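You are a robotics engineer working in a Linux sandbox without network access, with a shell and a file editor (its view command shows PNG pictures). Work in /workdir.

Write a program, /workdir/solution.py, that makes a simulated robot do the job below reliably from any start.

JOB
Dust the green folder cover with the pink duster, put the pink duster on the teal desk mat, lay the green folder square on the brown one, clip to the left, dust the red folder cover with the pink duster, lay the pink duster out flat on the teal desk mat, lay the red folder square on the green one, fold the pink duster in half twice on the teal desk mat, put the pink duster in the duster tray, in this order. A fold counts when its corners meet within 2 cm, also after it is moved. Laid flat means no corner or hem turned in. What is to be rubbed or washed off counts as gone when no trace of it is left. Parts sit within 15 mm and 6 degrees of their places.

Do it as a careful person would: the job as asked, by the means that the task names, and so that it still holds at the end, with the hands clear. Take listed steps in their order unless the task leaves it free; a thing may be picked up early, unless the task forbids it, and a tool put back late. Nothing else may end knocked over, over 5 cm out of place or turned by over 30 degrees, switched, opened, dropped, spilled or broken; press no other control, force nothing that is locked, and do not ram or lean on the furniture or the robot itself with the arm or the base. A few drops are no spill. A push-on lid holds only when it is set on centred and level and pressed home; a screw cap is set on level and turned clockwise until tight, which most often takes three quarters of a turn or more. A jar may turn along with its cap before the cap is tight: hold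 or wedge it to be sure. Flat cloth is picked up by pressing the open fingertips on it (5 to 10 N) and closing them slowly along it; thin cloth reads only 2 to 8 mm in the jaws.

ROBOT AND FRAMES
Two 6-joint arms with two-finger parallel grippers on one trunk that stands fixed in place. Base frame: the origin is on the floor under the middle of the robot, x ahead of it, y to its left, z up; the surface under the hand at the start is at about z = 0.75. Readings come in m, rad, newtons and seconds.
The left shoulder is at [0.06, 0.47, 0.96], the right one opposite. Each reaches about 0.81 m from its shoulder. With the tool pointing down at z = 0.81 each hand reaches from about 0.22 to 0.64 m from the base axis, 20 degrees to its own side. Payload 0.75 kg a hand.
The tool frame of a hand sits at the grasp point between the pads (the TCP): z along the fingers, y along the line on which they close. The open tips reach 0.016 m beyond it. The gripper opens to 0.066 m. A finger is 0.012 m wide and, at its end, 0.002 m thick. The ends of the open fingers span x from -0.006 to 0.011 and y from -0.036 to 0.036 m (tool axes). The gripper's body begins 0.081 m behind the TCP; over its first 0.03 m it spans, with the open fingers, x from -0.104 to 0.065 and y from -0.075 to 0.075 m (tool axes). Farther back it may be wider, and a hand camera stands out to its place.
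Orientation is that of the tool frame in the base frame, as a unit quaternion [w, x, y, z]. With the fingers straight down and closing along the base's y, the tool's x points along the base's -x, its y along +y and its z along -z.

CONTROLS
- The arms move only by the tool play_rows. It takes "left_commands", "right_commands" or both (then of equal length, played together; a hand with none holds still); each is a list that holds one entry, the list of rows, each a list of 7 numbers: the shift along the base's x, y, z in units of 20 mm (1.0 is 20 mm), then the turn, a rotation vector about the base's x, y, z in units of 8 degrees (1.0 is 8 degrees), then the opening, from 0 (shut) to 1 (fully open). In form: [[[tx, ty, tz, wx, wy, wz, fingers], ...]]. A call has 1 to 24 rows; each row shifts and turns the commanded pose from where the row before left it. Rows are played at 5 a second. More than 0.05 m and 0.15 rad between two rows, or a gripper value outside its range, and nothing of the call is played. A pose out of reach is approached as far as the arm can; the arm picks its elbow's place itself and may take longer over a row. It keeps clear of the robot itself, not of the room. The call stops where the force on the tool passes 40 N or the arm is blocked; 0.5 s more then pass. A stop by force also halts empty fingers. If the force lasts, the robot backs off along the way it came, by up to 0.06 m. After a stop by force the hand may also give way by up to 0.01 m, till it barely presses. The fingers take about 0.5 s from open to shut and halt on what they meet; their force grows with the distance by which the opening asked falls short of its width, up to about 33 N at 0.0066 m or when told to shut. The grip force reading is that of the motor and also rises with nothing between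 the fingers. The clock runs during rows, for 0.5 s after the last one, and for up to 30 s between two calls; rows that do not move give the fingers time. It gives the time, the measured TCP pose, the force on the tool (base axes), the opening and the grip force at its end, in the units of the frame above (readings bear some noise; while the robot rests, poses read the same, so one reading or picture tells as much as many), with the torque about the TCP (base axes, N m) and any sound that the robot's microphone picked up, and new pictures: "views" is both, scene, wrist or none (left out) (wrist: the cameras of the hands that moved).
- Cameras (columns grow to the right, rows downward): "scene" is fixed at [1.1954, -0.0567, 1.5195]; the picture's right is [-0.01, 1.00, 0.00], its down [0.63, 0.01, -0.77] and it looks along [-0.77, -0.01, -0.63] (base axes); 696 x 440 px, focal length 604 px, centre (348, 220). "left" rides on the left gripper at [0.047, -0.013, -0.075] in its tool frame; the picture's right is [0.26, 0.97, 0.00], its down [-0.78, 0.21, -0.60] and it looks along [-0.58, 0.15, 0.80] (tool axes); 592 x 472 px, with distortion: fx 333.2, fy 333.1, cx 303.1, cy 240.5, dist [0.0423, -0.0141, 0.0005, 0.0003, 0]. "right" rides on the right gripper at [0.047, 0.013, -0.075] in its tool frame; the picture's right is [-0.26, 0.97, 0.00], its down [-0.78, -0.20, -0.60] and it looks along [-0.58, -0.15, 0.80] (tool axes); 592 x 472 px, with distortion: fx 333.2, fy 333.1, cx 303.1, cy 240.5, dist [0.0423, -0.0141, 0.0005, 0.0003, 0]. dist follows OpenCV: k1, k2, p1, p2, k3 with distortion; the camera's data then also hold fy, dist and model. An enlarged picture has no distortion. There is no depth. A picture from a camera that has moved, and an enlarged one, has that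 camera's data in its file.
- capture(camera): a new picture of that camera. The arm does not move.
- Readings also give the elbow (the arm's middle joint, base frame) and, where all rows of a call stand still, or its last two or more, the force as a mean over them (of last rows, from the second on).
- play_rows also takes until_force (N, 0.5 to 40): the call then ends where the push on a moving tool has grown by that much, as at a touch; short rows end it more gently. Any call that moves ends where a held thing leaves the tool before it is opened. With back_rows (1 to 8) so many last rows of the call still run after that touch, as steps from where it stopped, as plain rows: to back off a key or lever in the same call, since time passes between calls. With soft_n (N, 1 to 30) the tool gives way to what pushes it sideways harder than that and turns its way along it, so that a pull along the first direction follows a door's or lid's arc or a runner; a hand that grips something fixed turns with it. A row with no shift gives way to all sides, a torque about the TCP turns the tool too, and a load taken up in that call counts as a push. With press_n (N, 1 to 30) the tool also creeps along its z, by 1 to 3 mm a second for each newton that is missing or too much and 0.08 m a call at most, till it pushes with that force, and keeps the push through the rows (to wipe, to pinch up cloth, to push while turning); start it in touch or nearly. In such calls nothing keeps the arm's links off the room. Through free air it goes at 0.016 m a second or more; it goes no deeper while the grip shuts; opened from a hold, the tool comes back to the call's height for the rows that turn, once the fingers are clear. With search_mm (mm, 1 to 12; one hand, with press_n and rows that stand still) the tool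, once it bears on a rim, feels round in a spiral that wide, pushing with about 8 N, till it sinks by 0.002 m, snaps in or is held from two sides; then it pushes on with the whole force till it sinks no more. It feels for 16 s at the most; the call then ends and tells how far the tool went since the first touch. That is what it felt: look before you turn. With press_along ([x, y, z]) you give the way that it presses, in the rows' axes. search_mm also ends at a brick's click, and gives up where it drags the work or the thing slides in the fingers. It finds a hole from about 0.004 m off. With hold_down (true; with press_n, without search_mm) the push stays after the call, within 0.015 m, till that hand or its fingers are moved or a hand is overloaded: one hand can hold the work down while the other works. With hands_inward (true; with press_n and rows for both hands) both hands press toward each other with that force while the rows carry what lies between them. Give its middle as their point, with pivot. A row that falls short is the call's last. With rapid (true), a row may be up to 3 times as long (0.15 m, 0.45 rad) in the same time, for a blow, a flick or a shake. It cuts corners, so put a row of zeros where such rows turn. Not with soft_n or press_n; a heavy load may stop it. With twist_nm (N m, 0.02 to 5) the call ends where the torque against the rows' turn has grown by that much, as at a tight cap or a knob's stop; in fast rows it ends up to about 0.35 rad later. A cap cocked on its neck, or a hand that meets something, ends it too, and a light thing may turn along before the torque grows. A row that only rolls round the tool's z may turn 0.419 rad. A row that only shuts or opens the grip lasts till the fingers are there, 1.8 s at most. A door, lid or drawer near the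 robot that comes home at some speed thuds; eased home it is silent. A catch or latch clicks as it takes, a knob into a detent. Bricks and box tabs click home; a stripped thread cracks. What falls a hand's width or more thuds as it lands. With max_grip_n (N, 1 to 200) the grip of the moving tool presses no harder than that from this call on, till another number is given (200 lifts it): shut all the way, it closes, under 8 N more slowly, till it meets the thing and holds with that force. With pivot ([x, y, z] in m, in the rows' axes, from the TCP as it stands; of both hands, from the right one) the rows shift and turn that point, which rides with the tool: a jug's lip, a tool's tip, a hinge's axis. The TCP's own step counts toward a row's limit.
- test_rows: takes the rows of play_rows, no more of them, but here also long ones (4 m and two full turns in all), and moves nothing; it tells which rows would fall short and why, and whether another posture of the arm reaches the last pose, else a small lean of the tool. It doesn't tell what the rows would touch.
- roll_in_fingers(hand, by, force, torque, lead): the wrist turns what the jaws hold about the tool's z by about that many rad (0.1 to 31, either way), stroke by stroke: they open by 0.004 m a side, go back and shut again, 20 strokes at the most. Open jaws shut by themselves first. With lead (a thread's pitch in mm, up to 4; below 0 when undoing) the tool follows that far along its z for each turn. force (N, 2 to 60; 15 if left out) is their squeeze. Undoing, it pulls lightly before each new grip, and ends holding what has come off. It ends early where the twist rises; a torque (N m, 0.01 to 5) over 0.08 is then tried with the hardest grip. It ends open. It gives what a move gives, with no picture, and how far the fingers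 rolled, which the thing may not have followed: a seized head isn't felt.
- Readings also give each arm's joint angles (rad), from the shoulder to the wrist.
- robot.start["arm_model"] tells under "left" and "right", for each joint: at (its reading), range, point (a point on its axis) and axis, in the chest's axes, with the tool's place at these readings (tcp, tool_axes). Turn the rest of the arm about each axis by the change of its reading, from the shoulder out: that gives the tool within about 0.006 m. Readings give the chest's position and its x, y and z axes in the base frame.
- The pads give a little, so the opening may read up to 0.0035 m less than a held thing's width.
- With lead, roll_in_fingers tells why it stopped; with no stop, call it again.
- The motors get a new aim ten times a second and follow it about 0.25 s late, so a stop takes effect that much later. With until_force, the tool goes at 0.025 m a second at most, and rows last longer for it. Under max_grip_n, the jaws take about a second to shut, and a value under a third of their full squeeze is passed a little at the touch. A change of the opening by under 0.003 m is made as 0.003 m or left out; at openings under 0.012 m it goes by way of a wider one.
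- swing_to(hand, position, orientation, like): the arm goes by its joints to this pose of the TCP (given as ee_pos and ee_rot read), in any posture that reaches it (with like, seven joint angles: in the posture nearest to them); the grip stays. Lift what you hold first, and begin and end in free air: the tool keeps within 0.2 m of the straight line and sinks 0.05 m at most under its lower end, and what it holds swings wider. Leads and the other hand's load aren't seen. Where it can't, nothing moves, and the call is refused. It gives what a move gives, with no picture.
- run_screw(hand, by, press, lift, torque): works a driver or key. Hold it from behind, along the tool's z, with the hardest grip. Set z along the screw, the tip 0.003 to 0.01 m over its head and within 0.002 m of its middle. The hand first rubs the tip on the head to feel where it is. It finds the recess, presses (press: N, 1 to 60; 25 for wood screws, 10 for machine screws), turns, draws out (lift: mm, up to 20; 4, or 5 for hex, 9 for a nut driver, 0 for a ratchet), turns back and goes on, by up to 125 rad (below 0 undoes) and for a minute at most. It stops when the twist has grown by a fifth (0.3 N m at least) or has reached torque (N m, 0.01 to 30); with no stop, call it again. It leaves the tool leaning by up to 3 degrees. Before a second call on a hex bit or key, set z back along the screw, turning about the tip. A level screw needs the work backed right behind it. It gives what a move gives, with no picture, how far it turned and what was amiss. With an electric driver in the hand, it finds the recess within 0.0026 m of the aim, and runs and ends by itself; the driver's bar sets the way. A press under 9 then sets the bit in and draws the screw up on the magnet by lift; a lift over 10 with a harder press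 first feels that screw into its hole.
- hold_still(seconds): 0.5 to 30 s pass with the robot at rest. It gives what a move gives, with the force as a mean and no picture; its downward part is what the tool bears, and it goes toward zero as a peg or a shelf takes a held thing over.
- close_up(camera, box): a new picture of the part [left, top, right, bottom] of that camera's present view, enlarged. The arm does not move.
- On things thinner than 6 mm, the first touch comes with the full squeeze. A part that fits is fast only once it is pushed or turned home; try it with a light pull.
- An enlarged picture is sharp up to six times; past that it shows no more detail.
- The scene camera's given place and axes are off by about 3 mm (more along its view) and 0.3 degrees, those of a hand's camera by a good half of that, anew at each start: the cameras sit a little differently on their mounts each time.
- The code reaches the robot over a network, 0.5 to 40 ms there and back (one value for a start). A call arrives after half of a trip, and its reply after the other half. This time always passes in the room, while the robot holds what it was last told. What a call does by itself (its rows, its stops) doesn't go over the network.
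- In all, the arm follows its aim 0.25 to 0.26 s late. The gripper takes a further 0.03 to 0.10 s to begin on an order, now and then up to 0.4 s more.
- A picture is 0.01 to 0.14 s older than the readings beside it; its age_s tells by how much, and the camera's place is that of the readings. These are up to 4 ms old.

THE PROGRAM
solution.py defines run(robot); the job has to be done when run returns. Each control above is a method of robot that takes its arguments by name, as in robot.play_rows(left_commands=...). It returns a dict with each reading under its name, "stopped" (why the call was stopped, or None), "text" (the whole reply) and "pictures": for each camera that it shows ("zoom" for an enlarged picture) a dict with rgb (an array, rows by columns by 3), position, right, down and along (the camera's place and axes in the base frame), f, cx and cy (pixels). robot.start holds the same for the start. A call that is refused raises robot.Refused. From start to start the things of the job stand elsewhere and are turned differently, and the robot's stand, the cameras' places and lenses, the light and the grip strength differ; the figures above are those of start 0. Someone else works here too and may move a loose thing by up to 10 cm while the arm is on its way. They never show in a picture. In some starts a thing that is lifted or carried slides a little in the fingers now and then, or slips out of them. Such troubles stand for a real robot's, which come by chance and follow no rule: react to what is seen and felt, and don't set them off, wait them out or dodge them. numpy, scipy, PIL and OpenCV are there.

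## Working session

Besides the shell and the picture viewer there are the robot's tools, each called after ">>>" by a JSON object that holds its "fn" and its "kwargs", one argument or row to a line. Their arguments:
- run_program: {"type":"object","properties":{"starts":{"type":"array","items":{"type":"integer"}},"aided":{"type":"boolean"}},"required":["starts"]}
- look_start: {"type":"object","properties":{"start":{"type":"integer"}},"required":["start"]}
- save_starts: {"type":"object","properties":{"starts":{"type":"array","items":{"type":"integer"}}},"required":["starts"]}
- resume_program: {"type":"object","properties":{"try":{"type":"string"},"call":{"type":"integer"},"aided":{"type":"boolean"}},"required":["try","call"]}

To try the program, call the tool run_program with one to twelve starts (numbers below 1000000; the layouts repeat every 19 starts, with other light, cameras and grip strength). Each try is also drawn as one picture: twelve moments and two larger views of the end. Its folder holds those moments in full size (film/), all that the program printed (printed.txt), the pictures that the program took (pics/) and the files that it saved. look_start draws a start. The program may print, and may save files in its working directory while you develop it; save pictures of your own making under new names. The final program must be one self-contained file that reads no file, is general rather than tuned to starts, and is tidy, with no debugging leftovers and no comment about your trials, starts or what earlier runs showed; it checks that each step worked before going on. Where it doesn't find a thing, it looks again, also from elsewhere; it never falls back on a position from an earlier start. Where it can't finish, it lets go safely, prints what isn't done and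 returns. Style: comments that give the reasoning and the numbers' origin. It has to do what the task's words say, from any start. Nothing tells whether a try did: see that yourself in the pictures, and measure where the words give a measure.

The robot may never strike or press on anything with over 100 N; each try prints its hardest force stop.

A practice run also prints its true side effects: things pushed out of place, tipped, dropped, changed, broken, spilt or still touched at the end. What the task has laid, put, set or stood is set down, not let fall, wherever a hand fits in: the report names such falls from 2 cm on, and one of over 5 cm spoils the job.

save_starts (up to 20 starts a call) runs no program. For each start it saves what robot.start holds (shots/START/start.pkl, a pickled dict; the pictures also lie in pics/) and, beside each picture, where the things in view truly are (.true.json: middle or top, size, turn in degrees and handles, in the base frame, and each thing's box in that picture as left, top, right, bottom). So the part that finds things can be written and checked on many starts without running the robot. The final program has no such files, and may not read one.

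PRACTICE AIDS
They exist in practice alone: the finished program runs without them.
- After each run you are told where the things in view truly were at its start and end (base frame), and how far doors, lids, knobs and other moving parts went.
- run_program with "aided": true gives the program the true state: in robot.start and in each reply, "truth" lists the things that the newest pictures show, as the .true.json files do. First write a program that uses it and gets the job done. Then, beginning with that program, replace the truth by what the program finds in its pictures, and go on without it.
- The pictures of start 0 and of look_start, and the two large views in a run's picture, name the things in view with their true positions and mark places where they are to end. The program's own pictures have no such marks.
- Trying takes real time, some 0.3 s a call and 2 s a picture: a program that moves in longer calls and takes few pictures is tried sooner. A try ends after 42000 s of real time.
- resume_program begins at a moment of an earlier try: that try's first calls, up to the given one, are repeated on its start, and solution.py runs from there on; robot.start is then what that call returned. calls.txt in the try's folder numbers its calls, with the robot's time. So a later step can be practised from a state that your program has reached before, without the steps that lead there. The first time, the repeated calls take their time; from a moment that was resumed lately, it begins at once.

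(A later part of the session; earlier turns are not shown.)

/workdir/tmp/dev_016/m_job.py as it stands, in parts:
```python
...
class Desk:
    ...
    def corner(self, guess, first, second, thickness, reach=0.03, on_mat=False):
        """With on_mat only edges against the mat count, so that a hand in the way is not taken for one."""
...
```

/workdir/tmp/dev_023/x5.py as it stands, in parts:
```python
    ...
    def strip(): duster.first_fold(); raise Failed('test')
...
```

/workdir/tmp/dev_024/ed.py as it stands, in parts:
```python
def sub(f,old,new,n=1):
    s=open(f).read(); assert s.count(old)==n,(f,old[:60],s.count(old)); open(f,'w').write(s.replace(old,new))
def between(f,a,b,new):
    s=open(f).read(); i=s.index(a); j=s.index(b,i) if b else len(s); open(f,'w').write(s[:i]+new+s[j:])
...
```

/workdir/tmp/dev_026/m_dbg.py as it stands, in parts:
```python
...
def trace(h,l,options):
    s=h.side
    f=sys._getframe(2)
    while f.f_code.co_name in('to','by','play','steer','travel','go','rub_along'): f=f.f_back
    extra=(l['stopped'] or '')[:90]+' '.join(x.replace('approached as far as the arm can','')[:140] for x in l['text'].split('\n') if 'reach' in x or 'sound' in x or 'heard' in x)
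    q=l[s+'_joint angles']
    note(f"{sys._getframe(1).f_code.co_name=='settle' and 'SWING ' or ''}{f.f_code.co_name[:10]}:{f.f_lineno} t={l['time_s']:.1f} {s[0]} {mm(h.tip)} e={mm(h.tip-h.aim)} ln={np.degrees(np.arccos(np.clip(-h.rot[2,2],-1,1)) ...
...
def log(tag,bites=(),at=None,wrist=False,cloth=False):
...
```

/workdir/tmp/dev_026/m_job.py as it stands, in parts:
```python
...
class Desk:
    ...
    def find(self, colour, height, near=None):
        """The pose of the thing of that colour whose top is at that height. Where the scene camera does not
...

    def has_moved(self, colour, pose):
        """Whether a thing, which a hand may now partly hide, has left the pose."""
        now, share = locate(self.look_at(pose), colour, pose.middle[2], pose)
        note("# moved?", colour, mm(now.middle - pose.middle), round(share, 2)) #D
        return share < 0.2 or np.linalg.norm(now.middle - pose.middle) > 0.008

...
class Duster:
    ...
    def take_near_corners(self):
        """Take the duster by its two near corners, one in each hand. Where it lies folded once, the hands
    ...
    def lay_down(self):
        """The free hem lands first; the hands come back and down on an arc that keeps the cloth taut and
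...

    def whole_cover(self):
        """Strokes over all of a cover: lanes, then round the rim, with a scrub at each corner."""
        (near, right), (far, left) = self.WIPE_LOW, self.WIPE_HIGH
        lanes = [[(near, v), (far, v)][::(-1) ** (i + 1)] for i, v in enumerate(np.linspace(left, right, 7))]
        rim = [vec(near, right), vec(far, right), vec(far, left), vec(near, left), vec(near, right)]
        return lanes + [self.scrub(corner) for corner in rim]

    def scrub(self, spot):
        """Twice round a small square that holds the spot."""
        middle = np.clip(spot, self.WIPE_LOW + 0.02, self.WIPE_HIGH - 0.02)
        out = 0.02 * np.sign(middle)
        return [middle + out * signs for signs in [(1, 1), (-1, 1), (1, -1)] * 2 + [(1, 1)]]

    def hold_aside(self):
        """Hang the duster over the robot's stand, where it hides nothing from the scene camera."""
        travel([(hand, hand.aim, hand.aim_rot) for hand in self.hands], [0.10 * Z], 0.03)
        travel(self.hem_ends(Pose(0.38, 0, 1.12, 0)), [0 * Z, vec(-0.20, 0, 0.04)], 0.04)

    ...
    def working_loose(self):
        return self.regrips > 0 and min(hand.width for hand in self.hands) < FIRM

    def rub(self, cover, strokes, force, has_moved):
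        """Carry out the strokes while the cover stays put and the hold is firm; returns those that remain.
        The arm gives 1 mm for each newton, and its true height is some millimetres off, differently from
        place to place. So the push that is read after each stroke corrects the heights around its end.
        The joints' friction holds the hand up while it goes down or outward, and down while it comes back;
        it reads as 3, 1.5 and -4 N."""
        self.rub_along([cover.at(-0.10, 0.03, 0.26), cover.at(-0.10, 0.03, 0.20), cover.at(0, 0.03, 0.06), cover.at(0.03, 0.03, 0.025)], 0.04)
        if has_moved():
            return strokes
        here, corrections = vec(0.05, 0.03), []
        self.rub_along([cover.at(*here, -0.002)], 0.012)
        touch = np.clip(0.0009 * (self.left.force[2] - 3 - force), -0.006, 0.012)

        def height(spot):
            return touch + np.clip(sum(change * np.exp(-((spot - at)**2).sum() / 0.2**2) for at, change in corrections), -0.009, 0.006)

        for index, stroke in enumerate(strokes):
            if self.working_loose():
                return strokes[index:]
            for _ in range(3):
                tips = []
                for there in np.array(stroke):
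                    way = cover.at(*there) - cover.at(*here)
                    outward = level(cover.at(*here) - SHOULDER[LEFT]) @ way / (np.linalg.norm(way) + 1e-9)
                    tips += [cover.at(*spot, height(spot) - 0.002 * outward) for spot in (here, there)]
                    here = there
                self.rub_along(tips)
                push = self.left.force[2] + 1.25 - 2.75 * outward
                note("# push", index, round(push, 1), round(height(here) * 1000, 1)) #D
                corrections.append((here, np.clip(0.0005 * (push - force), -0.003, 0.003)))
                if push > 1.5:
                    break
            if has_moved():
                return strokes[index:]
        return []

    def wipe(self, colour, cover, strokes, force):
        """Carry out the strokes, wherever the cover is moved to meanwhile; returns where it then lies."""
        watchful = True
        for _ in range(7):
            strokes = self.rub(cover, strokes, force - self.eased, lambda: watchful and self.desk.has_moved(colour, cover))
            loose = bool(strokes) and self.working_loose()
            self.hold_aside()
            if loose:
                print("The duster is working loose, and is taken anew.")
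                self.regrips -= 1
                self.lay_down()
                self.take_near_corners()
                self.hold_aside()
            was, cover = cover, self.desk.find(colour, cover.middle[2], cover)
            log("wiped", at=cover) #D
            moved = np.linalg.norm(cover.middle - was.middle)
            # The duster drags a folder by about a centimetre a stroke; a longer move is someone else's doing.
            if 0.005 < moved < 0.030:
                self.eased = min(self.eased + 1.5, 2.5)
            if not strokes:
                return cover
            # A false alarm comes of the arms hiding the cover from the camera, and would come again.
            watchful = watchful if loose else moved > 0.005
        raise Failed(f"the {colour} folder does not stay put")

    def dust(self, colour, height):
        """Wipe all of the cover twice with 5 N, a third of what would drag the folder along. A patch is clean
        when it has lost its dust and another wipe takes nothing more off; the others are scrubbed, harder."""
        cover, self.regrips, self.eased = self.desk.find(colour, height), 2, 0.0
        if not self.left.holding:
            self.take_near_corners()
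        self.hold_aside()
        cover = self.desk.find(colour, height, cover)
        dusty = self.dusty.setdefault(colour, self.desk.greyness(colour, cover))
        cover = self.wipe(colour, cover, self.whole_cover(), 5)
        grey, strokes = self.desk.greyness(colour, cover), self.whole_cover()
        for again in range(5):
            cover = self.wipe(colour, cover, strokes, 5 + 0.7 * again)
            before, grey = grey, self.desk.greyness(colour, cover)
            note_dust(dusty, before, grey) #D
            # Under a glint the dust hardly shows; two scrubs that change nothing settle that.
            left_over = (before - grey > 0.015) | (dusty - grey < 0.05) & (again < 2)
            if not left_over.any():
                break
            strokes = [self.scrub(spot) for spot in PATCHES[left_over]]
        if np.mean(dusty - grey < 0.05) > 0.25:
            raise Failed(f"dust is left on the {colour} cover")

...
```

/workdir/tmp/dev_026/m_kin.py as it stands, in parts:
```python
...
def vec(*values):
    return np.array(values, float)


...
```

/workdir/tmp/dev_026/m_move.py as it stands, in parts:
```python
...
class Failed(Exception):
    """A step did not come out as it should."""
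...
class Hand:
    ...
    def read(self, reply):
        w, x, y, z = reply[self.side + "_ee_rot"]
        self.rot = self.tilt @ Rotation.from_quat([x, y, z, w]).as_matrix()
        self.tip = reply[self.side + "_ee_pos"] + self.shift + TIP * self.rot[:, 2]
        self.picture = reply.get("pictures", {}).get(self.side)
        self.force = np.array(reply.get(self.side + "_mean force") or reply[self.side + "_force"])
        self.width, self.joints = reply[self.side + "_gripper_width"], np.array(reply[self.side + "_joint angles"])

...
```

View /workdir/tmp/a.png

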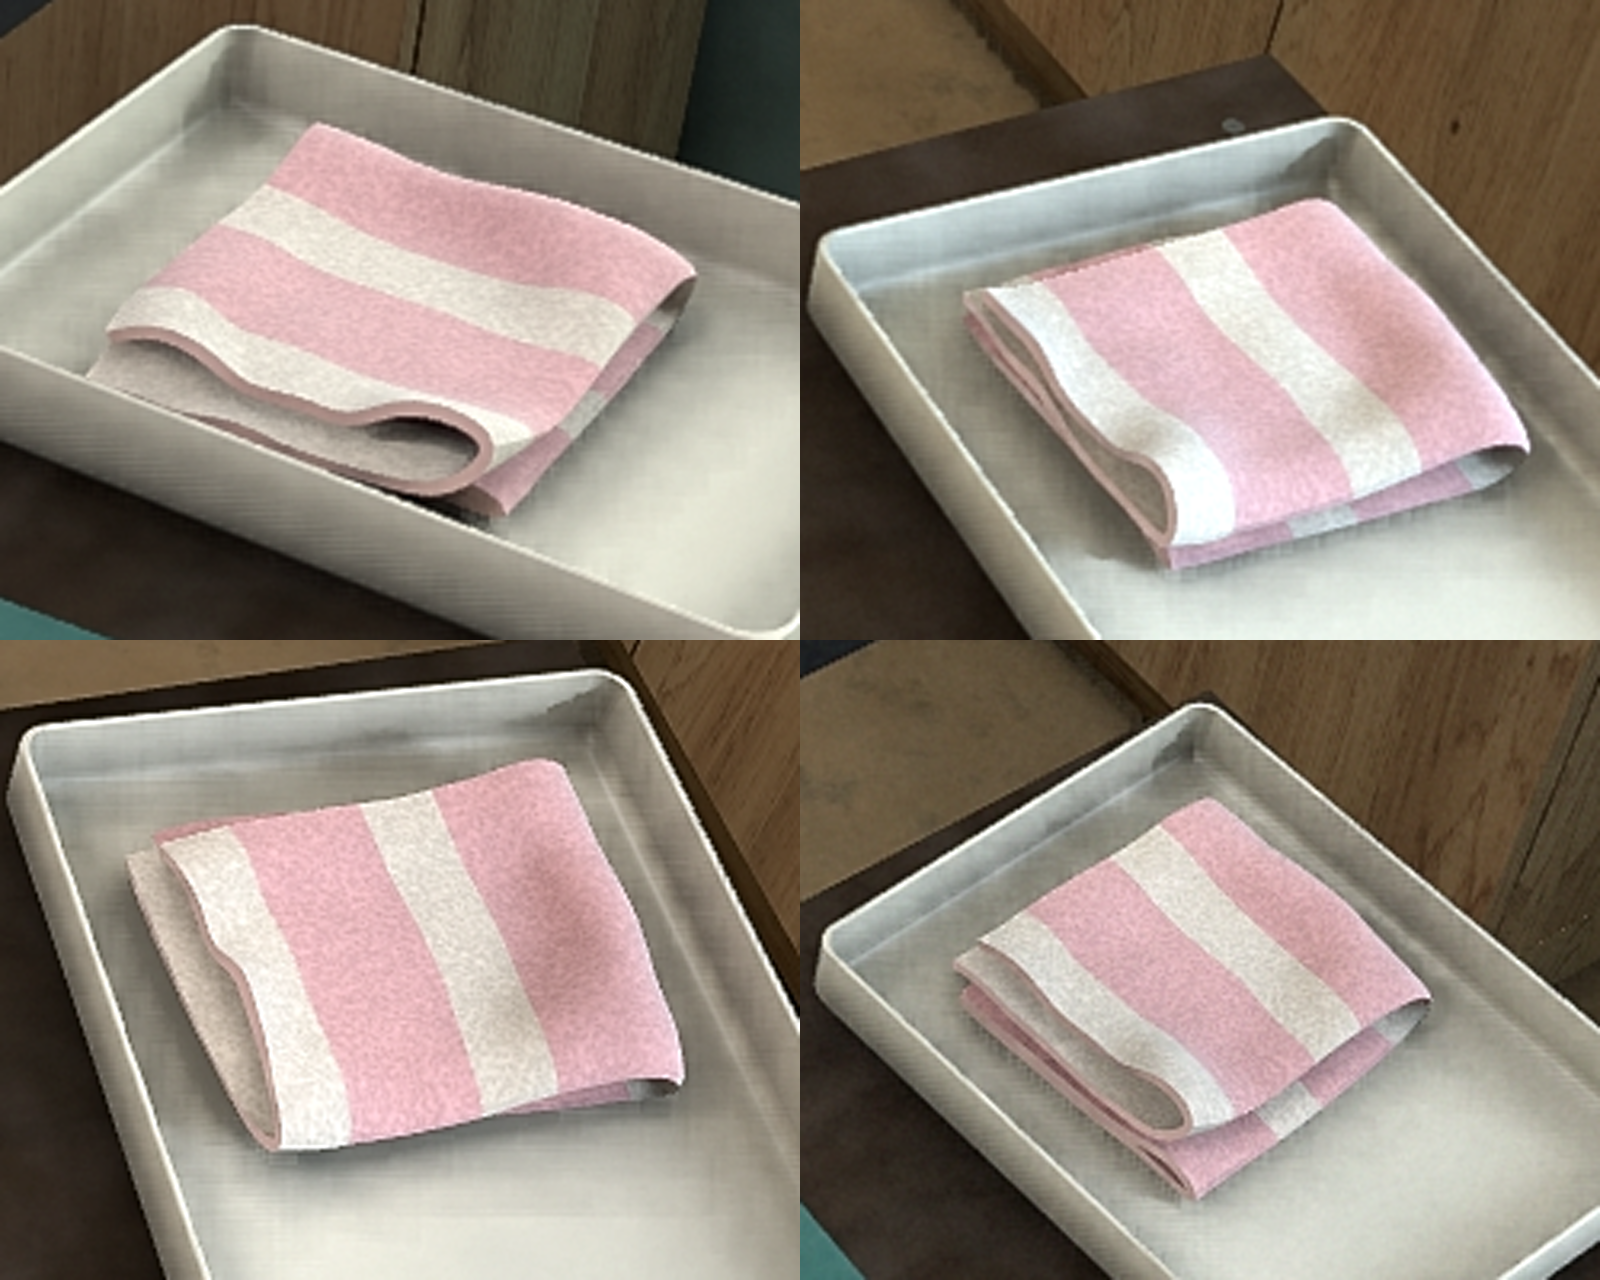

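```bash
cd /workdir && python - <<'E'
import re,glob,numpy as np
for f in sorted(glob.glob('runs/02[56]_*/trace.txt')):
    L=open(f).read().split('\n'); step=''; out=[]; sh=[]
    for i,l in enumerate(L):
        if l.startswith('###'): step=l
        m=re.match(r'# moved\? (\w+) \[(.*)\] (\S+)',l)
        if m and 'dust the' in step and m[1] in('green','red'):
            d=np.hypot(*[int(x) for x in m[2].split()][:2]); s=float(m[3]); sh.append(s)
            if d>8 or s<.2:
                prev=[x for x in L[:i] if x.startswith('## find') and m[1] in x][-1]; nxt=[x for x in L[i:] if x.startswith('## find') and m[1] in x][0]
                p=lambda x:np.array([int(v) for v in re.search(r'\[(.*)\]',x)[1].split()][:2])
                idx=[x for x in L[:i] if x.startswith('# push')]
                out.append(f"{m[1][0]} st{idx[-1].split()[2] if idx else '-'} d{d:.0f} s{s} true{(p(nxt)-p(prev)).tolist()}")
    print(f[14:18],int(f[14:18])%19,'n',len(sh),'min share',min(sh),out)
E
```

```text
7011 0 n 52 min share 0.48 []
7014 3 n 52 min share 0.28 []
7016 5 n 52 min share 0.53 []
7017 6 n 45 min share 0.49 ['g st10 d10 s0.63 true[0, 0]']
7020 9 n 62 min share 0.56 ['g st0 d8 s0.69 true[0, 0]', 'r st10 d12 s0.66 true[0, 0]', 'r st0 d14 s0.69 true[0, 0]']
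7026 15 n 25 min share 0.29 ['g st2 d13 s0.66 true[0, 0]', 'r st2 d14 s0.66 true[0, 0]', 'r st2 d14 s0.68 true[1, 0]']
7027 16 n 49 min share 0.38 ['g st10 d10 s0.61 true[0, 0]', 'r st10 d11 s0.66 true[0, 0]', 'r st10 d14 s0.66 true[1, 0]']
7031 1 n 64 min share 0.03 ['r st0 d10 s0.61 true[-10, 3]', 'r st0 d10 s0.58 true[-11, 2]', 'r st1 d8 s0.7 true[-8, 1]', 'r st5 d8 s0.45 true[-8, 1]', 'r st4 d8 s0.67 true[75, -83]', 'r st6 d29 s0.03 true[75, -83]']
7040 10 n 52 min share 0.43 []
7041 11 n 18 min share 0.55 ['g st4 d13 s0.73 true[0, 0]', 'g st2 d10 s0.68 true[1, 0]', 'r st2 d11 s0.71 true[0, 0]', 'r st2 d13 s0.7 true[1, 0]']
7043 13 n 10 min share 0.55 ['g st0 d13 s0.68 true[0, 0]', 'g st2 d16 s0.7 true[0, 0]', 'r st0 d14 s0.68 true[0, 0]', 'r st0 d13 s0.68 true[0, 0]']
7048 18 n 49 min share 0.53 ['g st10 d9 s0.65 true[0, 0]', 'r st10 d11 s0.65 true[1, 0]', 'r st10 d13 s0.66 true[1, 0]']
8019 1 n 53 min share 0.48 []
8020 2 n 16 min share 0.43 ['g st2 d9 s0.73 true[1, 0]', 'g st4 d13 s0.76 true[1, 0]', 'r st2 d12 s0.69 true[0, 0]', 'r st0 d13 s0.72 true[0, 0]']
8021 3 n 49 min share 0.47 ['g st10 d12 s0.65 true[0, 0]', 'r st10 d13 s0.67 true[0, 0]', 'r st10 d12 s0.64 true[0, 0]']
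8022 4 n 52 min share 0.48 []
8024 6 n 39 min share 0.49 ['r st4 d8 s0.7 true[1, 0]']
8025 7 n 52 min share 0.57 []
8026 8 n 57 min share 0.55 []
8027 9 n 28 min share 0.45 ['g st4 d13 s0.69 true[0, 0]', 'r st3 d11 s0.48 true[0, 0]', 'r st2 d12 s0.71 true[0, 0]']
8028 10 n 24 min share 0.45 ['g st6 d13 s0.76 true[0, 0]', 'g st6 d14 s0.74 true[1, 0]', 'r st2 d9 s0.67 true[0, 0]', 'r st2 d9 s0.68 true[0, 0]']
8030 12 n 36 min share 0.53 ['g st4 d10 s0.67 true[1, 1]', 'g st2 d9 s0.71 true[0, 1]', 'r st9 d13 s0.63 true[-11, 6]', 'r st0 d21 s0.59 true[-21, 3]', 'r st1 d91 s0.61 true[87, -28]', 'r st3 d11 s0.74 true[0, 0]']
8032 14 n 30 min share 0.47 ['g st9 d11 s0.54 true[1, 0]', 'g st9 d12 s0.53 true[0, 0]', 'r st2 d10 s0.66 true[0, 0]']
8035 17 n 29 min share 0.24 ['g st2 d9 s0.7 true[0, 0]', 'g st2 d9 s0.73 true[0, 0]', 'r st0 d28 s0.24 true[-116, -1]', 'r st1 d26 s0.42 true[67, -15]', 'r st1 d15 s0.74 true[0, 0]']
```

```bash
cd /workdir && for r in 025_start7031 026_start8030 026_start8035; do echo == $r; awk '/### dust the red/{f=1} /### lay the duster out/{f=0} f' runs/$r/trace.txt | grep -E 'rub:.* l |# push|moved\?|## find' | cut -c1-130 | sed -n 3,34p; done
```

```text
== 025_start7031
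# moved? teal [0 0 0] 0.99
## find from_scene red [442 308 799] 2.9 0.96
rub:1090 t=251.7 l [462 339 824] e=[-8 0 0] ln=2 F=[-9 1 2] w=2.3 g=28  
# moved? red [0 0 0] 0.69
rub:1094 t=252.9 l [485 336 810] e=[-5 -4 13] ln=1 F=[-10 1 16] w=3.2 g=32  
rub:1108 t=256.2 l [287 378 814] e=[3 1 5] ln=1 F=[7 -3 0] w=2.5 g=28  
# push 0 3.5 7.6
# moved? red [-1 1 0] 0.61
rub:1108 t=258.8 l [586 358 810] e=[-7 -8 6] ln=1 F=[-14 2 10] w=2.5 g=29  
# push 1 9.2 7.5
# moved? red [0 1 0] 0.65
rub:1108 t=261.6 l [289 326 812] e=[3 2 4] ln=1 F=[6 -3 0] w=2.5 g=29  
# push 2 4.4 7.1
# moved? red [1 1 0] 0.64
rub:1108 t=264.3 l [591 308 810] e=[-5 -5 3] ln=2 F=[-16 4 7] w=2.5 g=29  
# push 3 6.2 9.4
# moved? red [0 1 0] 0.56
rub:1108 t=267.1 l [294 274 811] e=[5 2 3] ln=1 F=[7 -4 1] w=2.5 g=28  
# push 4 4.7 6.9
# moved? red [0 1 0] 0.68
rub:1108 t=269.7 l [592 259 809] e=[-6 -2 1] ln=2 F=[-17 5 4] w=2.5 g=28  
# push 5 3.6 9.6
# moved? red [-1 1 0] 0.44
rub:1108 t=272.3 l [296 217 810] e=[4 -2 3] ln=1 F=[6 -6 0] w=2.5 g=28  
# push 6 3.8 6.9
# moved? red [0 1 0] 0.75
rub:1108 t=276.1 l [291 225 810] e=[-1 6 6] ln=1 F=[-4 7 6] w=2.5 g=28  
# push 7 4.8 6.3
# moved? red [0 1 0] 0.72
rub:1108 t=281.1 l [600 246 809] e=[1 11 3] ln=2 F=[-14 8 6] w=2.3 g=29  
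# push 8 6.6 8.6
# moved? red [-1 0 0] 0.49
== 026_start8030
# moved? teal [0 0 0] 1.0
## find from_scene red [483 298 799] 1.6 0.96
rub:1102 t=284.3 l [505 329 824] e=[-8 1 0] ln=2 F=[-10 3 2] w=2.4 g=33  
# moved? red [0 0 0] 0.68
rub:1106 t=285.6 l [527 328 804] e=[-6 -1 7] ln=2 F=[-12 3 8] w=2.4 g=33  
rub:1122 t=288.7 l [335 373 805] e=[7 3 4] ln=1 F=[7 -1 0] w=2.0 g=33  
# push 0 3.5 0.0
# moved? red [-1 0 0] 0.64
## find from_scene teal [487 -86 754] -2.1 1.0
# moved? teal [0 0 0] 1.0
## find from_scene red [483 298 799] 1.6 0.97
rub:1102 t=325.9 l [505 330 821] e=[-7 1 -3] ln=2 F=[-9 2 2] w=2.4 g=30  
# moved? red [0 0 0] 0.68
rub:1106 t=327.1 l [530 327 806] e=[-2 -2 9] ln=1 F=[-13 2 13] w=2.4 g=30  
rub:1122 t=330.6 l [636 350 805] e=[0 -2 4] ln=1 F=[-18 2 7] w=2.4 g=30  
# push 0 5.5 4.7
# moved? red [0 0 0] 0.62
rub:1122 t=333.2 l [339 319 807] e=[10 2 1] ln=1 F=[7 -2 4] w=2.4 g=30  
# push 1 7.6 4.7
# moved? red [5 0 0] 0.73
rub:1122 t=335.9 l [636 295 805] e=[-1 -5 3] ln=5 F=[-17 3 9] w=2.4 g=30  
# push 2 7.8 5.0
# moved? red [0 0 0] 0.54
rub:1122 t=338.7 l [335 267 807] e=[5 2 1] ln=1 F=[6 -3 -1] w=2.4 g=30  
# push 3 3.1 6.0
# moved? red [7 0 0] 0.74
rub:1122 t=341.3 l [632 243 805] e=[-7 -4 2] ln=9 F=[-16 5 6] w=2.4 g=30  
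# push 4 5.2 6.2
# moved? red [0 0 0] 0.64
rub:1122 t=343.9 l [338 215 807] e=[7 3 2] ln=1 F=[7 -5 3] w=2.4 g=30  
# push 5 6.4 4.9
# moved? red [0 0 0] 0.78
== 026_start8035
# moved? teal [0 0 0] 1.0
## find from_scene red [490 297 799] -0.8 0.97
rub:1102 t=339.3 l [516 327 822] e=[-5 0 -2] ln=2 F=[-11 2 0] w=2.4 g=32  
# moved? red [0 0 0] 0.66
rub:1106 t=340.4 l [538 325 803] e=[-3 -2 6] ln=1 F=[-13 2 9] w=2.5 g=31  
rub:1122 t=343.6 l [340 381 805] e=[2 5 3] ln=1 F=[7 0 -4] w=2.4 g=32  
# push 0 0.1 1.1
rub:1122 t=347.4 l [343 383 803] e=[5 6 4] ln=1 F=[7 -1 0] w=2.4 g=32  
# push 0 3.5 -1.4
# moved? red [-4 28 0] 0.24
## find from_scene red [374 296 799] 12.2 0.9
rub:1102 t=356.3 l [392 337 824] e=[-5 5 0] ln=1 F=[-6 2 1] w=2.4 g=32  
# moved? red [1 0 0] 0.6
rub:1106 t=357.5 l [412 337 803] e=[-4 2 6] ln=1 F=[-11 0 14] w=2.4 g=32  
rub:1122 t=360.6 l [212 343 812] e=[5 5 6] ln=1 F=[5 -2 -3] w=2.4 g=32  
# push 0 1.0 5.5
rub:1122 t=364.3 l [210 343 809] e=[3 5 4] ln=1 F=[5 -2 -2] w=2.4 g=32  
# push 0 1.4 3.5
rub:1122 t=368.1 l [216 341 807] e=[9 3 4] ln=1 F=[6 -2 -2] w=2.4 g=32  
# push 0 1.6 1.7
# moved? red [0 0 0] 0.68
rub:1122 t=370.8 l [508 376 805] e=[-6 -2 2] ln=2 F=[-10 0 2] w=2.4 g=31  
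# push 1 2.2 5.0
# moved? red [7 -25 0] 0.42
## find from_scene red [441 281 799] 9.3 0.96
rub:1102 t=379.9 l [459 317 824] e=[-6 1 0] ln=1 F=[-9 2 1] w=2.4 g=32  
# moved? red [0 0 0] 0.69
rub:1106 t=381.1 l [483 320 803] e=[-3 1 6] ln=1 F=[-11 2 9] w=2.4 g=32  
rub:1122 t=384.4 l [579 359 803] e=[-5 2 4] ln=2 F=[-13 1 4] w=2.4 g=32  
# push 0 3.8 1.3
# moved? red [0 0 0] 0.61
rub:1122 t=387.2 l [289 286 804] e=[4 6 2] ln=1 F=[5 -3 0] w=2.4 g=32  
```

```bash
cd /workdir && cat dev/m_kin.py | sed -n 1,80p; grep -n "^def \|^class \|^[A-Z_, ]* = " dev/m_see.py; cat dev/fake.py | head -70; cat dev/ed.py
```

```text
import copy
import re

import numpy as np
import cv2
from scipy import ndimage, optimize
from scipy.spatial.transform import Rotation

LEFT, RIGHT = "left", "right"
X, Y, Z = np.eye(3)
TIP = 0.016             # the fingertips lie this far beyond the TCP
JAW = 0.066             # full opening

# Link lengths and joint ranges as given in robot.start["arm_model"].
SHOULDER = {LEFT: np.array([0.06, 0.47, 0.96]), RIGHT: np.array([0.06, -0.47, 0.96])}
UPPER_ARM, FOREARM, HAND = 0.3059, 0.3000, 0.1997
UPPER_ARM_AT_ZERO = 1.3747          # elevation of the upper arm when its joint reads zero
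JOINT_LOW = np.array([-3.05, -1.81, 0.035, -3.05, -1.83, -3.05])
JOINT_HIGH = np.array([3.05, 1.22, 3.10, 3.05, 2.19, 3.05])
LINK_TO_TOOL = np.array([[0.0, 0, 1], [0, 1, 0], [-1, 0, 0]])
WRIST_REACH = 0.590                 # short of the stretched arm (0.606), where it cannot be steered
DOWN = np.diag([-1.0, 1.0, -1.0])   # fingers down, closing along y


def vec(*values):
    return np.array(values, float)


def unit(v):
    return np.asarray(v, float) / np.linalg.norm(v)


def at_height(point, z):
    return vec(point[0], point[1], z)


def turn(axis, angle):
    return Rotation.from_rotvec(np.asarray(axis, float) * angle).as_matrix()


def turn_between(a, b):
    """Rotation vector, in base axes, that takes orientation a to b."""
    return Rotation.from_matrix(b @ a.T).as_rotvec()


def spare_reach(to_wrist):
    """How much farther from the shoulder the wrist could go before the arm is stretched or the
    upper arm comes down to its stop; near there it sinks by 1 rad for each 0.14 m."""
    distance = np.linalg.norm(to_wrist, axis=-1)
    elevation = np.arcsin(to_wrist[..., 2] / distance) + np.arccos(np.minimum(distance / (UPPER_ARM + FOREARM), 1))
    return np.minimum(WRIST_REACH - distance, 0.14 * (elevation - 0.17))


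def forward(side, q):
    """TCP, tool axes and Jacobian for joint angles in the right arm's sense."""
    yaw = turn(Z, q[0])
    upper = yaw @ turn(Y, q[1] - UPPER_ARM_AT_ZERO)
    fore = yaw @ turn(Y, q[1] + q[2] - np.pi / 2)
    link = fore @ turn(X, q[3]) @ turn(Y, q[4])
    shoulder = SHOULDER[side]
    elbow = shoulder + UPPER_ARM * upper[:, 0]
    wrist = elbow + FOREARM * fore[:, 0]
    tcp = wrist + HAND * link[:, 0]
    axes = [Z, yaw[:, 1], yaw[:, 1], fore[:, 0], link[:, 1], link[:, 0]]
    points = [shoulder, shoulder, elbow, wrist, wrist, wrist]
    jacobian = np.array([np.r_[np.cross(a, tcp - p), a] for a, p in zip(axes, points)]).T
    return tcp, link @ turn(X, q[5]) @ LINK_TO_TOOL, jacobian


def inverse(side, tcp, rot):
    """Joint angles with the elbow up and the wrist bent downward."""
    to_wrist = tcp - HAND * rot[:, 2] - SHOULDER[side]
    length = min(np.linalg.norm(to_wrist), UPPER_ARM + FOREARM - 1e-6)
    slope = np.arctan2(to_wrist[2], np.hypot(*to_wrist[:2]))
    upper = slope + np.arccos((UPPER_ARM**2 + length**2 - FOREARM**2) / (2 * UPPER_ARM * length))
    fore = slope - np.arccos((FOREARM**2 + length**2 - UPPER_ARM**2) / (2 * FOREARM * length))
    yaw = np.arctan2(to_wrist[1], to_wrist[0])
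    wrist = (turn(Z, yaw) @ turn(Y, -fore)).T @ rot @ LINK_TO_TOOL.T
    pitch = UPPER_ARM_AT_ZERO - upper
    return np.r_[yaw, pitch, np.pi / 2 - pitch - fore, Rotation.from_matrix(wrist).as_euler("XYX")]
6:TABLE_TOP, MAT_TOP, CLOTH_TOP = 0.750, 0.754, 0.759
7:MAT_SIZE, FOLDER_SIZE, TRAY_SIZE = (0.33, 0.37), (0.365, 0.233), (0.29, 0.225)
8:FOLDER_THICKNESS, TAB, TRAY_TOP = 0.014, 0.011, 0.785
9:MAT_COLOUR = vec(69, 117, 111)          # in neutral light
10:DESK = (0.12, 0.90, -0.90, 0.55)        # the part of the desk that is searched: x and y ranges
13:class Pose:
31:class View:
70:def ramp(value, low, high):
74:def likeness(view, colour):
91:def colour_gain(view, mat):
100:class Plan:
114:def largest_patch(mask):
119:def outline(corners, spacing=0.008):
130:def rectangle(length, width):
134:MAT_OUTLINE = outline(rectangle(*MAT_SIZE))
135:TRAY_OUTLINE = outline(rectangle(*TRAY_SIZE))
136:FOLDER_CORNERS = rectangle(*FOLDER_SIZE)[:3] + [
138:FOLDER_OUTLINE = outline(FOLDER_CORNERS)
141:def silhouette(view, pose, shape, thickness, stretch=(0, 0)):
147:def edge_contrast(view, image, pose, shape, gap, thickness):
155:def climb(score, start, steps, gaps):
175:def fit_pose(view, image, guess, shape, thickness, gaps=(0.016, 0.008, 0.004)):
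183:def search_pose(view, image, height, size, shape, thickness, turns=range(-45, 46, 3)):
200:FINGERS = ([(0, 285), (190, 192), (205, 225), (155, 472), (0, 472)], [(405, 128), (606, 135), (606, 472), (580, 472), (405, 170)])
203:def without_fingers(image, side):
212:def find_edges(image, view, points, normals, reach):
230:def fit_edges(model, image, doubt, reaches):
248:def fit_camera(view, image, pose, shape, thickness, about, doubt, reach=45):
258:def fit_camera_to_mat(view, mat, about, doubt):
262:def fit_camera_to_folder(view, colour, folder, about, doubt, reach):
271:def refine_pose(view, image, pose, shape, thickness, tilt_doubt):
282:def lit_face(view, image, pose, size):
291:def spine_zone(view, pose):
298:def find_hem(view, image, point, outward, reach, thickness):
309:def find_corner(view, image, guess, first, second, thickness=0.006, reach=0.03):
# dry run of solution.py against a kinematic stand-in, only to catch coding errors and reach problems
import sys,pickle,json,os,glob,numpy as np
from scipy.spatial.transform import Rotation as Ro
sys.path.insert(0,'/workdir'); os.makedirs('/tmp/fake',exist_ok=True); os.chdir('/tmp/fake')
for f in glob.glob('*'): os.remove(f)
class Fake:
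    class Refused(Exception): pass
    def __init__(s,n):
        s.start=pickle.load(open(f'/workdir/shots/{n}/start.pkl','rb')); s.start['truth']=sum([json.load(open(f'/workdir/shots/{n}/pics/000_{c}.true.json'))['things'] for c in('scene','left','right')],[])
        s.start['truth']+=[dict(name='duster tray',centre=list(np.array([t for t in s.start['truth'] if t['name']=='green folder' and 'centre' in t][0]['centre'])+[0,.012,0]),yaw=-90,tilt=0)]
        s.r=dict(s.start); s.r.update(stopped=None,text='')
    def play_rows(s,left_commands=None,right_commands=None,**o):
        for h,c in(('left',left_commands),('right',right_commands)):
            if not c: continue
            assert 1<=len(c[0])<=24; json.dumps(c)
            for row in c[0]:
                row=np.array(row); assert np.isfinite(row).all() and np.linalg.norm(row[:3])<=2.5 and np.linalg.norm(row[3:6])*np.radians(8)<=.15,(h,row,np.linalg.norm(row[:3])*.02,np.linalg.norm(row[3:6])*np.radians(8))
                s.r[h+'_ee_pos']=list(s.r[h+'_ee_pos']+row[:3]*.02); q=np.array(s.r[h+'_ee_rot'])
                s.r[h+'_ee_rot']=list((Ro.from_rotvec(row[3:6]*np.radians(8))*Ro.from_quat(q[[1,2,3,0]])).as_quat()[[3,0,1,2]]); s.r[h+'_gripper_width']=max(row[6]*.066,getattr(s,"minw",.010))
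                check(s,h)
        s.r['time_s']+=.5+.2*len((left_commands or right_commands)[0]); return dict(s.r)
    def swing_to(s,hand,position,orientation,like):
        assert len(like)==7; json.dumps([position,orientation,like]); s.r[hand+'_ee_pos']=position; s.r[hand+'_ee_rot']=orientation; return dict(s.r)
    def capture(s,**k): return dict(s.r)
    def hold_still(s,**k): return dict(s.r)
    def close_up(s,**k): return dict(s.r,pictures={'zoom':s.start['pictures'][k['camera']]})
import solution
def check(s,h):
    q=s.r[h+'_ee_rot']; Rm=Ro.from_quat([q[1],q[2],q[3],q[0]]).as_matrix(); p=np.array(s.r[h+'_ee_pos']); j=solution.inverse(h,p,Rm)
    d=np.linalg.norm(p-solution.HAND*Rm[:,2]-solution.SHOULDER[h]); bad=[i for i in range(6) if not solution.JOINT_LOW[i]+.03<j[i]<solution.JOINT_HIGH[i]-.03]
    if d>.597 or bad or abs(j[4])<.3:
        f=sys._getframe(); names=[]
        while f: names.append(f.f_code.co_name); f=f.f_back
        k=(h[0],([n for n in names if (hasattr(solution.Duster,n) or hasattr(solution.Folders,n) or n in('push','park','inspect')) and n!='rub_along']+['?'])[0],'far' if d>.597 else str(bad)); s.bad.setdefault(k,(np.round(p,2).tolist(),np.round(j,1).tolist()))
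for n in sys.argv[1:]:
    f=Fake(int(n)); f.bad={}; solution.run(f); print(n,'t',round(f.r['time_s'])); [print('   ',k,v) for k,v in f.bad.items()]
def sub(f,old,new,n=1):
    s=open(f).read(); assert s.count(old)==n,(f,old[:60],s.count(old)); open(f,'w').write(s.replace(old,new))
def between(f,a,b,new):
    s=open(f).read(); i=s.index(a); j=s.index(b,i) if b else len(s); open(f,'w').write(s[:i]+new+s[j:])
M,J,S,D='dev/m_move.py','dev/m_job.py','dev/m_see.py','dev/m_dbg.py'
```

```bash
cd /workdir && python - <<'E'
exec(open('dev/ed.py').read())
sub(J,'''    def has_moved(self, colour, pose):
        """Whether a thing, which a hand may now partly hide, has left the pose."""''','''    def has_moved(self, colour, pose, least=0.008):
        """Whether a thing, which a hand may now partly hide, has left the pose by at least that much."""''')
sub(J,'''        return share < 0.2 or np.linalg.norm(now.middle - pose.middle) > 0.008''','''        return share < 0.2 or np.linalg.norm(now.middle - pose.middle) > least''')
between(J,'''    def whole_cover(self):''','''    def scrub(self, spot):''','''    def whole_cover(self):
        """Strokes over all of a cover: lanes, then round the rim, with a scrub at each corner.
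        Along the spine they go away from the robot, as strokes toward it there tend to drag the folder."""
        (near, right), (far, left) = self.WIPE_LOW, self.WIPE_HIGH
        lanes = [[(near, v), (far, v)][::(-1) ** i] for i, v in enumerate(np.linspace(right, left, 7))]
        rim = [vec(far, right), vec(near, right), vec(near, left), vec(far, left)]
        return lanes + [self.scrub(corner) for corner in rim]

''')
sub(J,'''                if push > 1.5:
                    break
            if has_moved():
                return strokes[index:]
        return []''','''                if has_moved():
                    return strokes[index:]
                if push > 1.5:
                    break
        return []''')
between(J,'''        watchful = True
''','''        raise Failed(f"the {colour} folder does not stay put")''','''        false_alarms = 0
        for _ in range(8):
            # The arms hide part of the cover, which can make it seem up to 16 mm off; that would come again.
            least = 0.020 if false_alarms else 0.008
            strokes, began = self.rub(cover, strokes, force - self.eased,
                                      lambda: false_alarms < 3 and self.desk.has_moved(colour, cover, least))
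            loose = bool(strokes) and self.working_loose()
            self.hold_aside()
            if loose:
                print("The duster is working loose, and is taken anew.")
                self.regrips -= 1
                self.lay_down()
                self.take_near_corners()
                self.hold_aside()
            was, cover = cover, self.desk.find(colour, cover.middle[2], cover)
            log("wiped", at=cover) #D
            moved = np.linalg.norm(cover.middle - was.middle) > 0.005
            if moved and began:
                self.eased = min(self.eased + 1.5, 2.5)
            if not strokes:
                return cover
            false_alarms += not (moved or loose)
''')
sub(J,'''        """Carry out the strokes while the cover stays put and the hold is firm; returns those that remain.
''','''        """Carry out the strokes while the cover stays put and the hold is firm.
        Returns those that remain, and whether it has begun on them.
''')
sub(J,'''        if has_moved():
            return strokes
''','''        if has_moved():
            return strokes, False
''')
sub(J,'''return strokes[index:]''','''return strokes[index:], True''',2)
sub(J,'''                    break
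        return []''','''                    break
        return [], True''')
sub(J,'''Wipe all of the cover twice with 5 N, a third of what would drag the folder along. A patch''','''Wipe all of the cover twice with 5 N, or less once that has dragged the folder along. A patch''')
E
grep -n -A22 "def rub(self" dev/m_job.py | head -30
python - <<'E'
import re,glob,collections
# which patches were still changing in the second pass / low, to see what the rim scrubs matter for
for f in sorted(glob.glob('/workdir/runs/026_*/trace.txt')):
    print(f[-14:-10],[re.sub(r'# dust total med ','',l.strip())[:110] for l in open(f) if l.startswith('# dust')])
E
```

```text
423:    def rub(self, cover, strokes, force, has_moved):
424-        """Carry out the strokes while the cover stays put and the hold is firm.
425-        Returns those that remain, and whether it has begun on them.
426-        The arm gives 1 mm for each newton, and its true height is some millimetres off, differently from
427-        place to place. So the push that is read after each stroke corrects the heights around its end.
428-        The joints' friction holds the hand up while it goes down or outward, and down while it comes back;
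429-        it reads as 3, 1.5 and -4 N."""
430-        self.rub_along([cover.at(-0.10, 0.03, 0.26), cover.at(-0.10, 0.03, 0.20), cover.at(0, 0.03, 0.06), cover.at(0.03, 0.03, 0.025)], 0.04)
431-        if has_moved():
432-            return strokes, False
433-        here, corrections = vec(0.05, 0.03), []
434-        self.rub_along([cover.at(*here, -0.002)], 0.012)
435-        touch = np.clip(0.0009 * (self.left.force[2] - 3 - force), -0.006, 0.012)
436-
437-        def height(spot):
438-            return touch + np.clip(sum(change * np.exp(-((spot - at)**2).sum() / 0.2**2) for at, change in corrections), -0.009, 0.006)
439-
440-        for index, stroke in enumerate(strokes):
441-            if self.working_loose():
442-                return strokes[index:], True
443-            for _ in range(3):
444-                tips = []
445-                for there in np.array(stroke):
8019 ['0.157 hidden 0 low [] changed []', '0.121 hidden 0 low [] changed []']
8020 ['0.155 hidden 0 low [] changed []', '0.121 hidden 0 low [] changed []']
8021 ['0.154 hidden 0 low [] changed []', '0.115 hidden 0 low [] changed []']
8022 ['0.157 hidden 0 low [] changed []', '0.119 hidden 0 low [] changed []']
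8024 ['0.157 hidden 0 low [] changed []', '0.116 hidden 0 low [] changed []']
8025 ['0.154 hidden 0 low [] changed []', '0.118 hidden 0 low [] changed []']
8026 ['0.138 hidden 0 low [(5 0 38)] changed []', '0.14 hidden 0 low [(5 0 42)] changed [(0 0 23) (1 0 12) (2 0 14)]', '0.139 hidden 0 low [(5 0 37)] changed []', '0.119 hidden 0 low [] changed []']
8027 ['0.162 hidden 0 low [] changed []', '0.116 hidden 0 low [] changed []']
8028 ['0.156 hidden 0 low [] changed []', '0.113 hidden 0 low [] changed []']
8030 ['0.155 hidden 0 low [] changed []', '0.125 hidden 0 low [] changed []']
8032 ['0.157 hidden 0 low [] changed []', '0.119 hidden 0 low [] changed []']
8035 ['0.157 hidden 0 low [] changed []', '0.119 hidden 0 low [] changed []']
```

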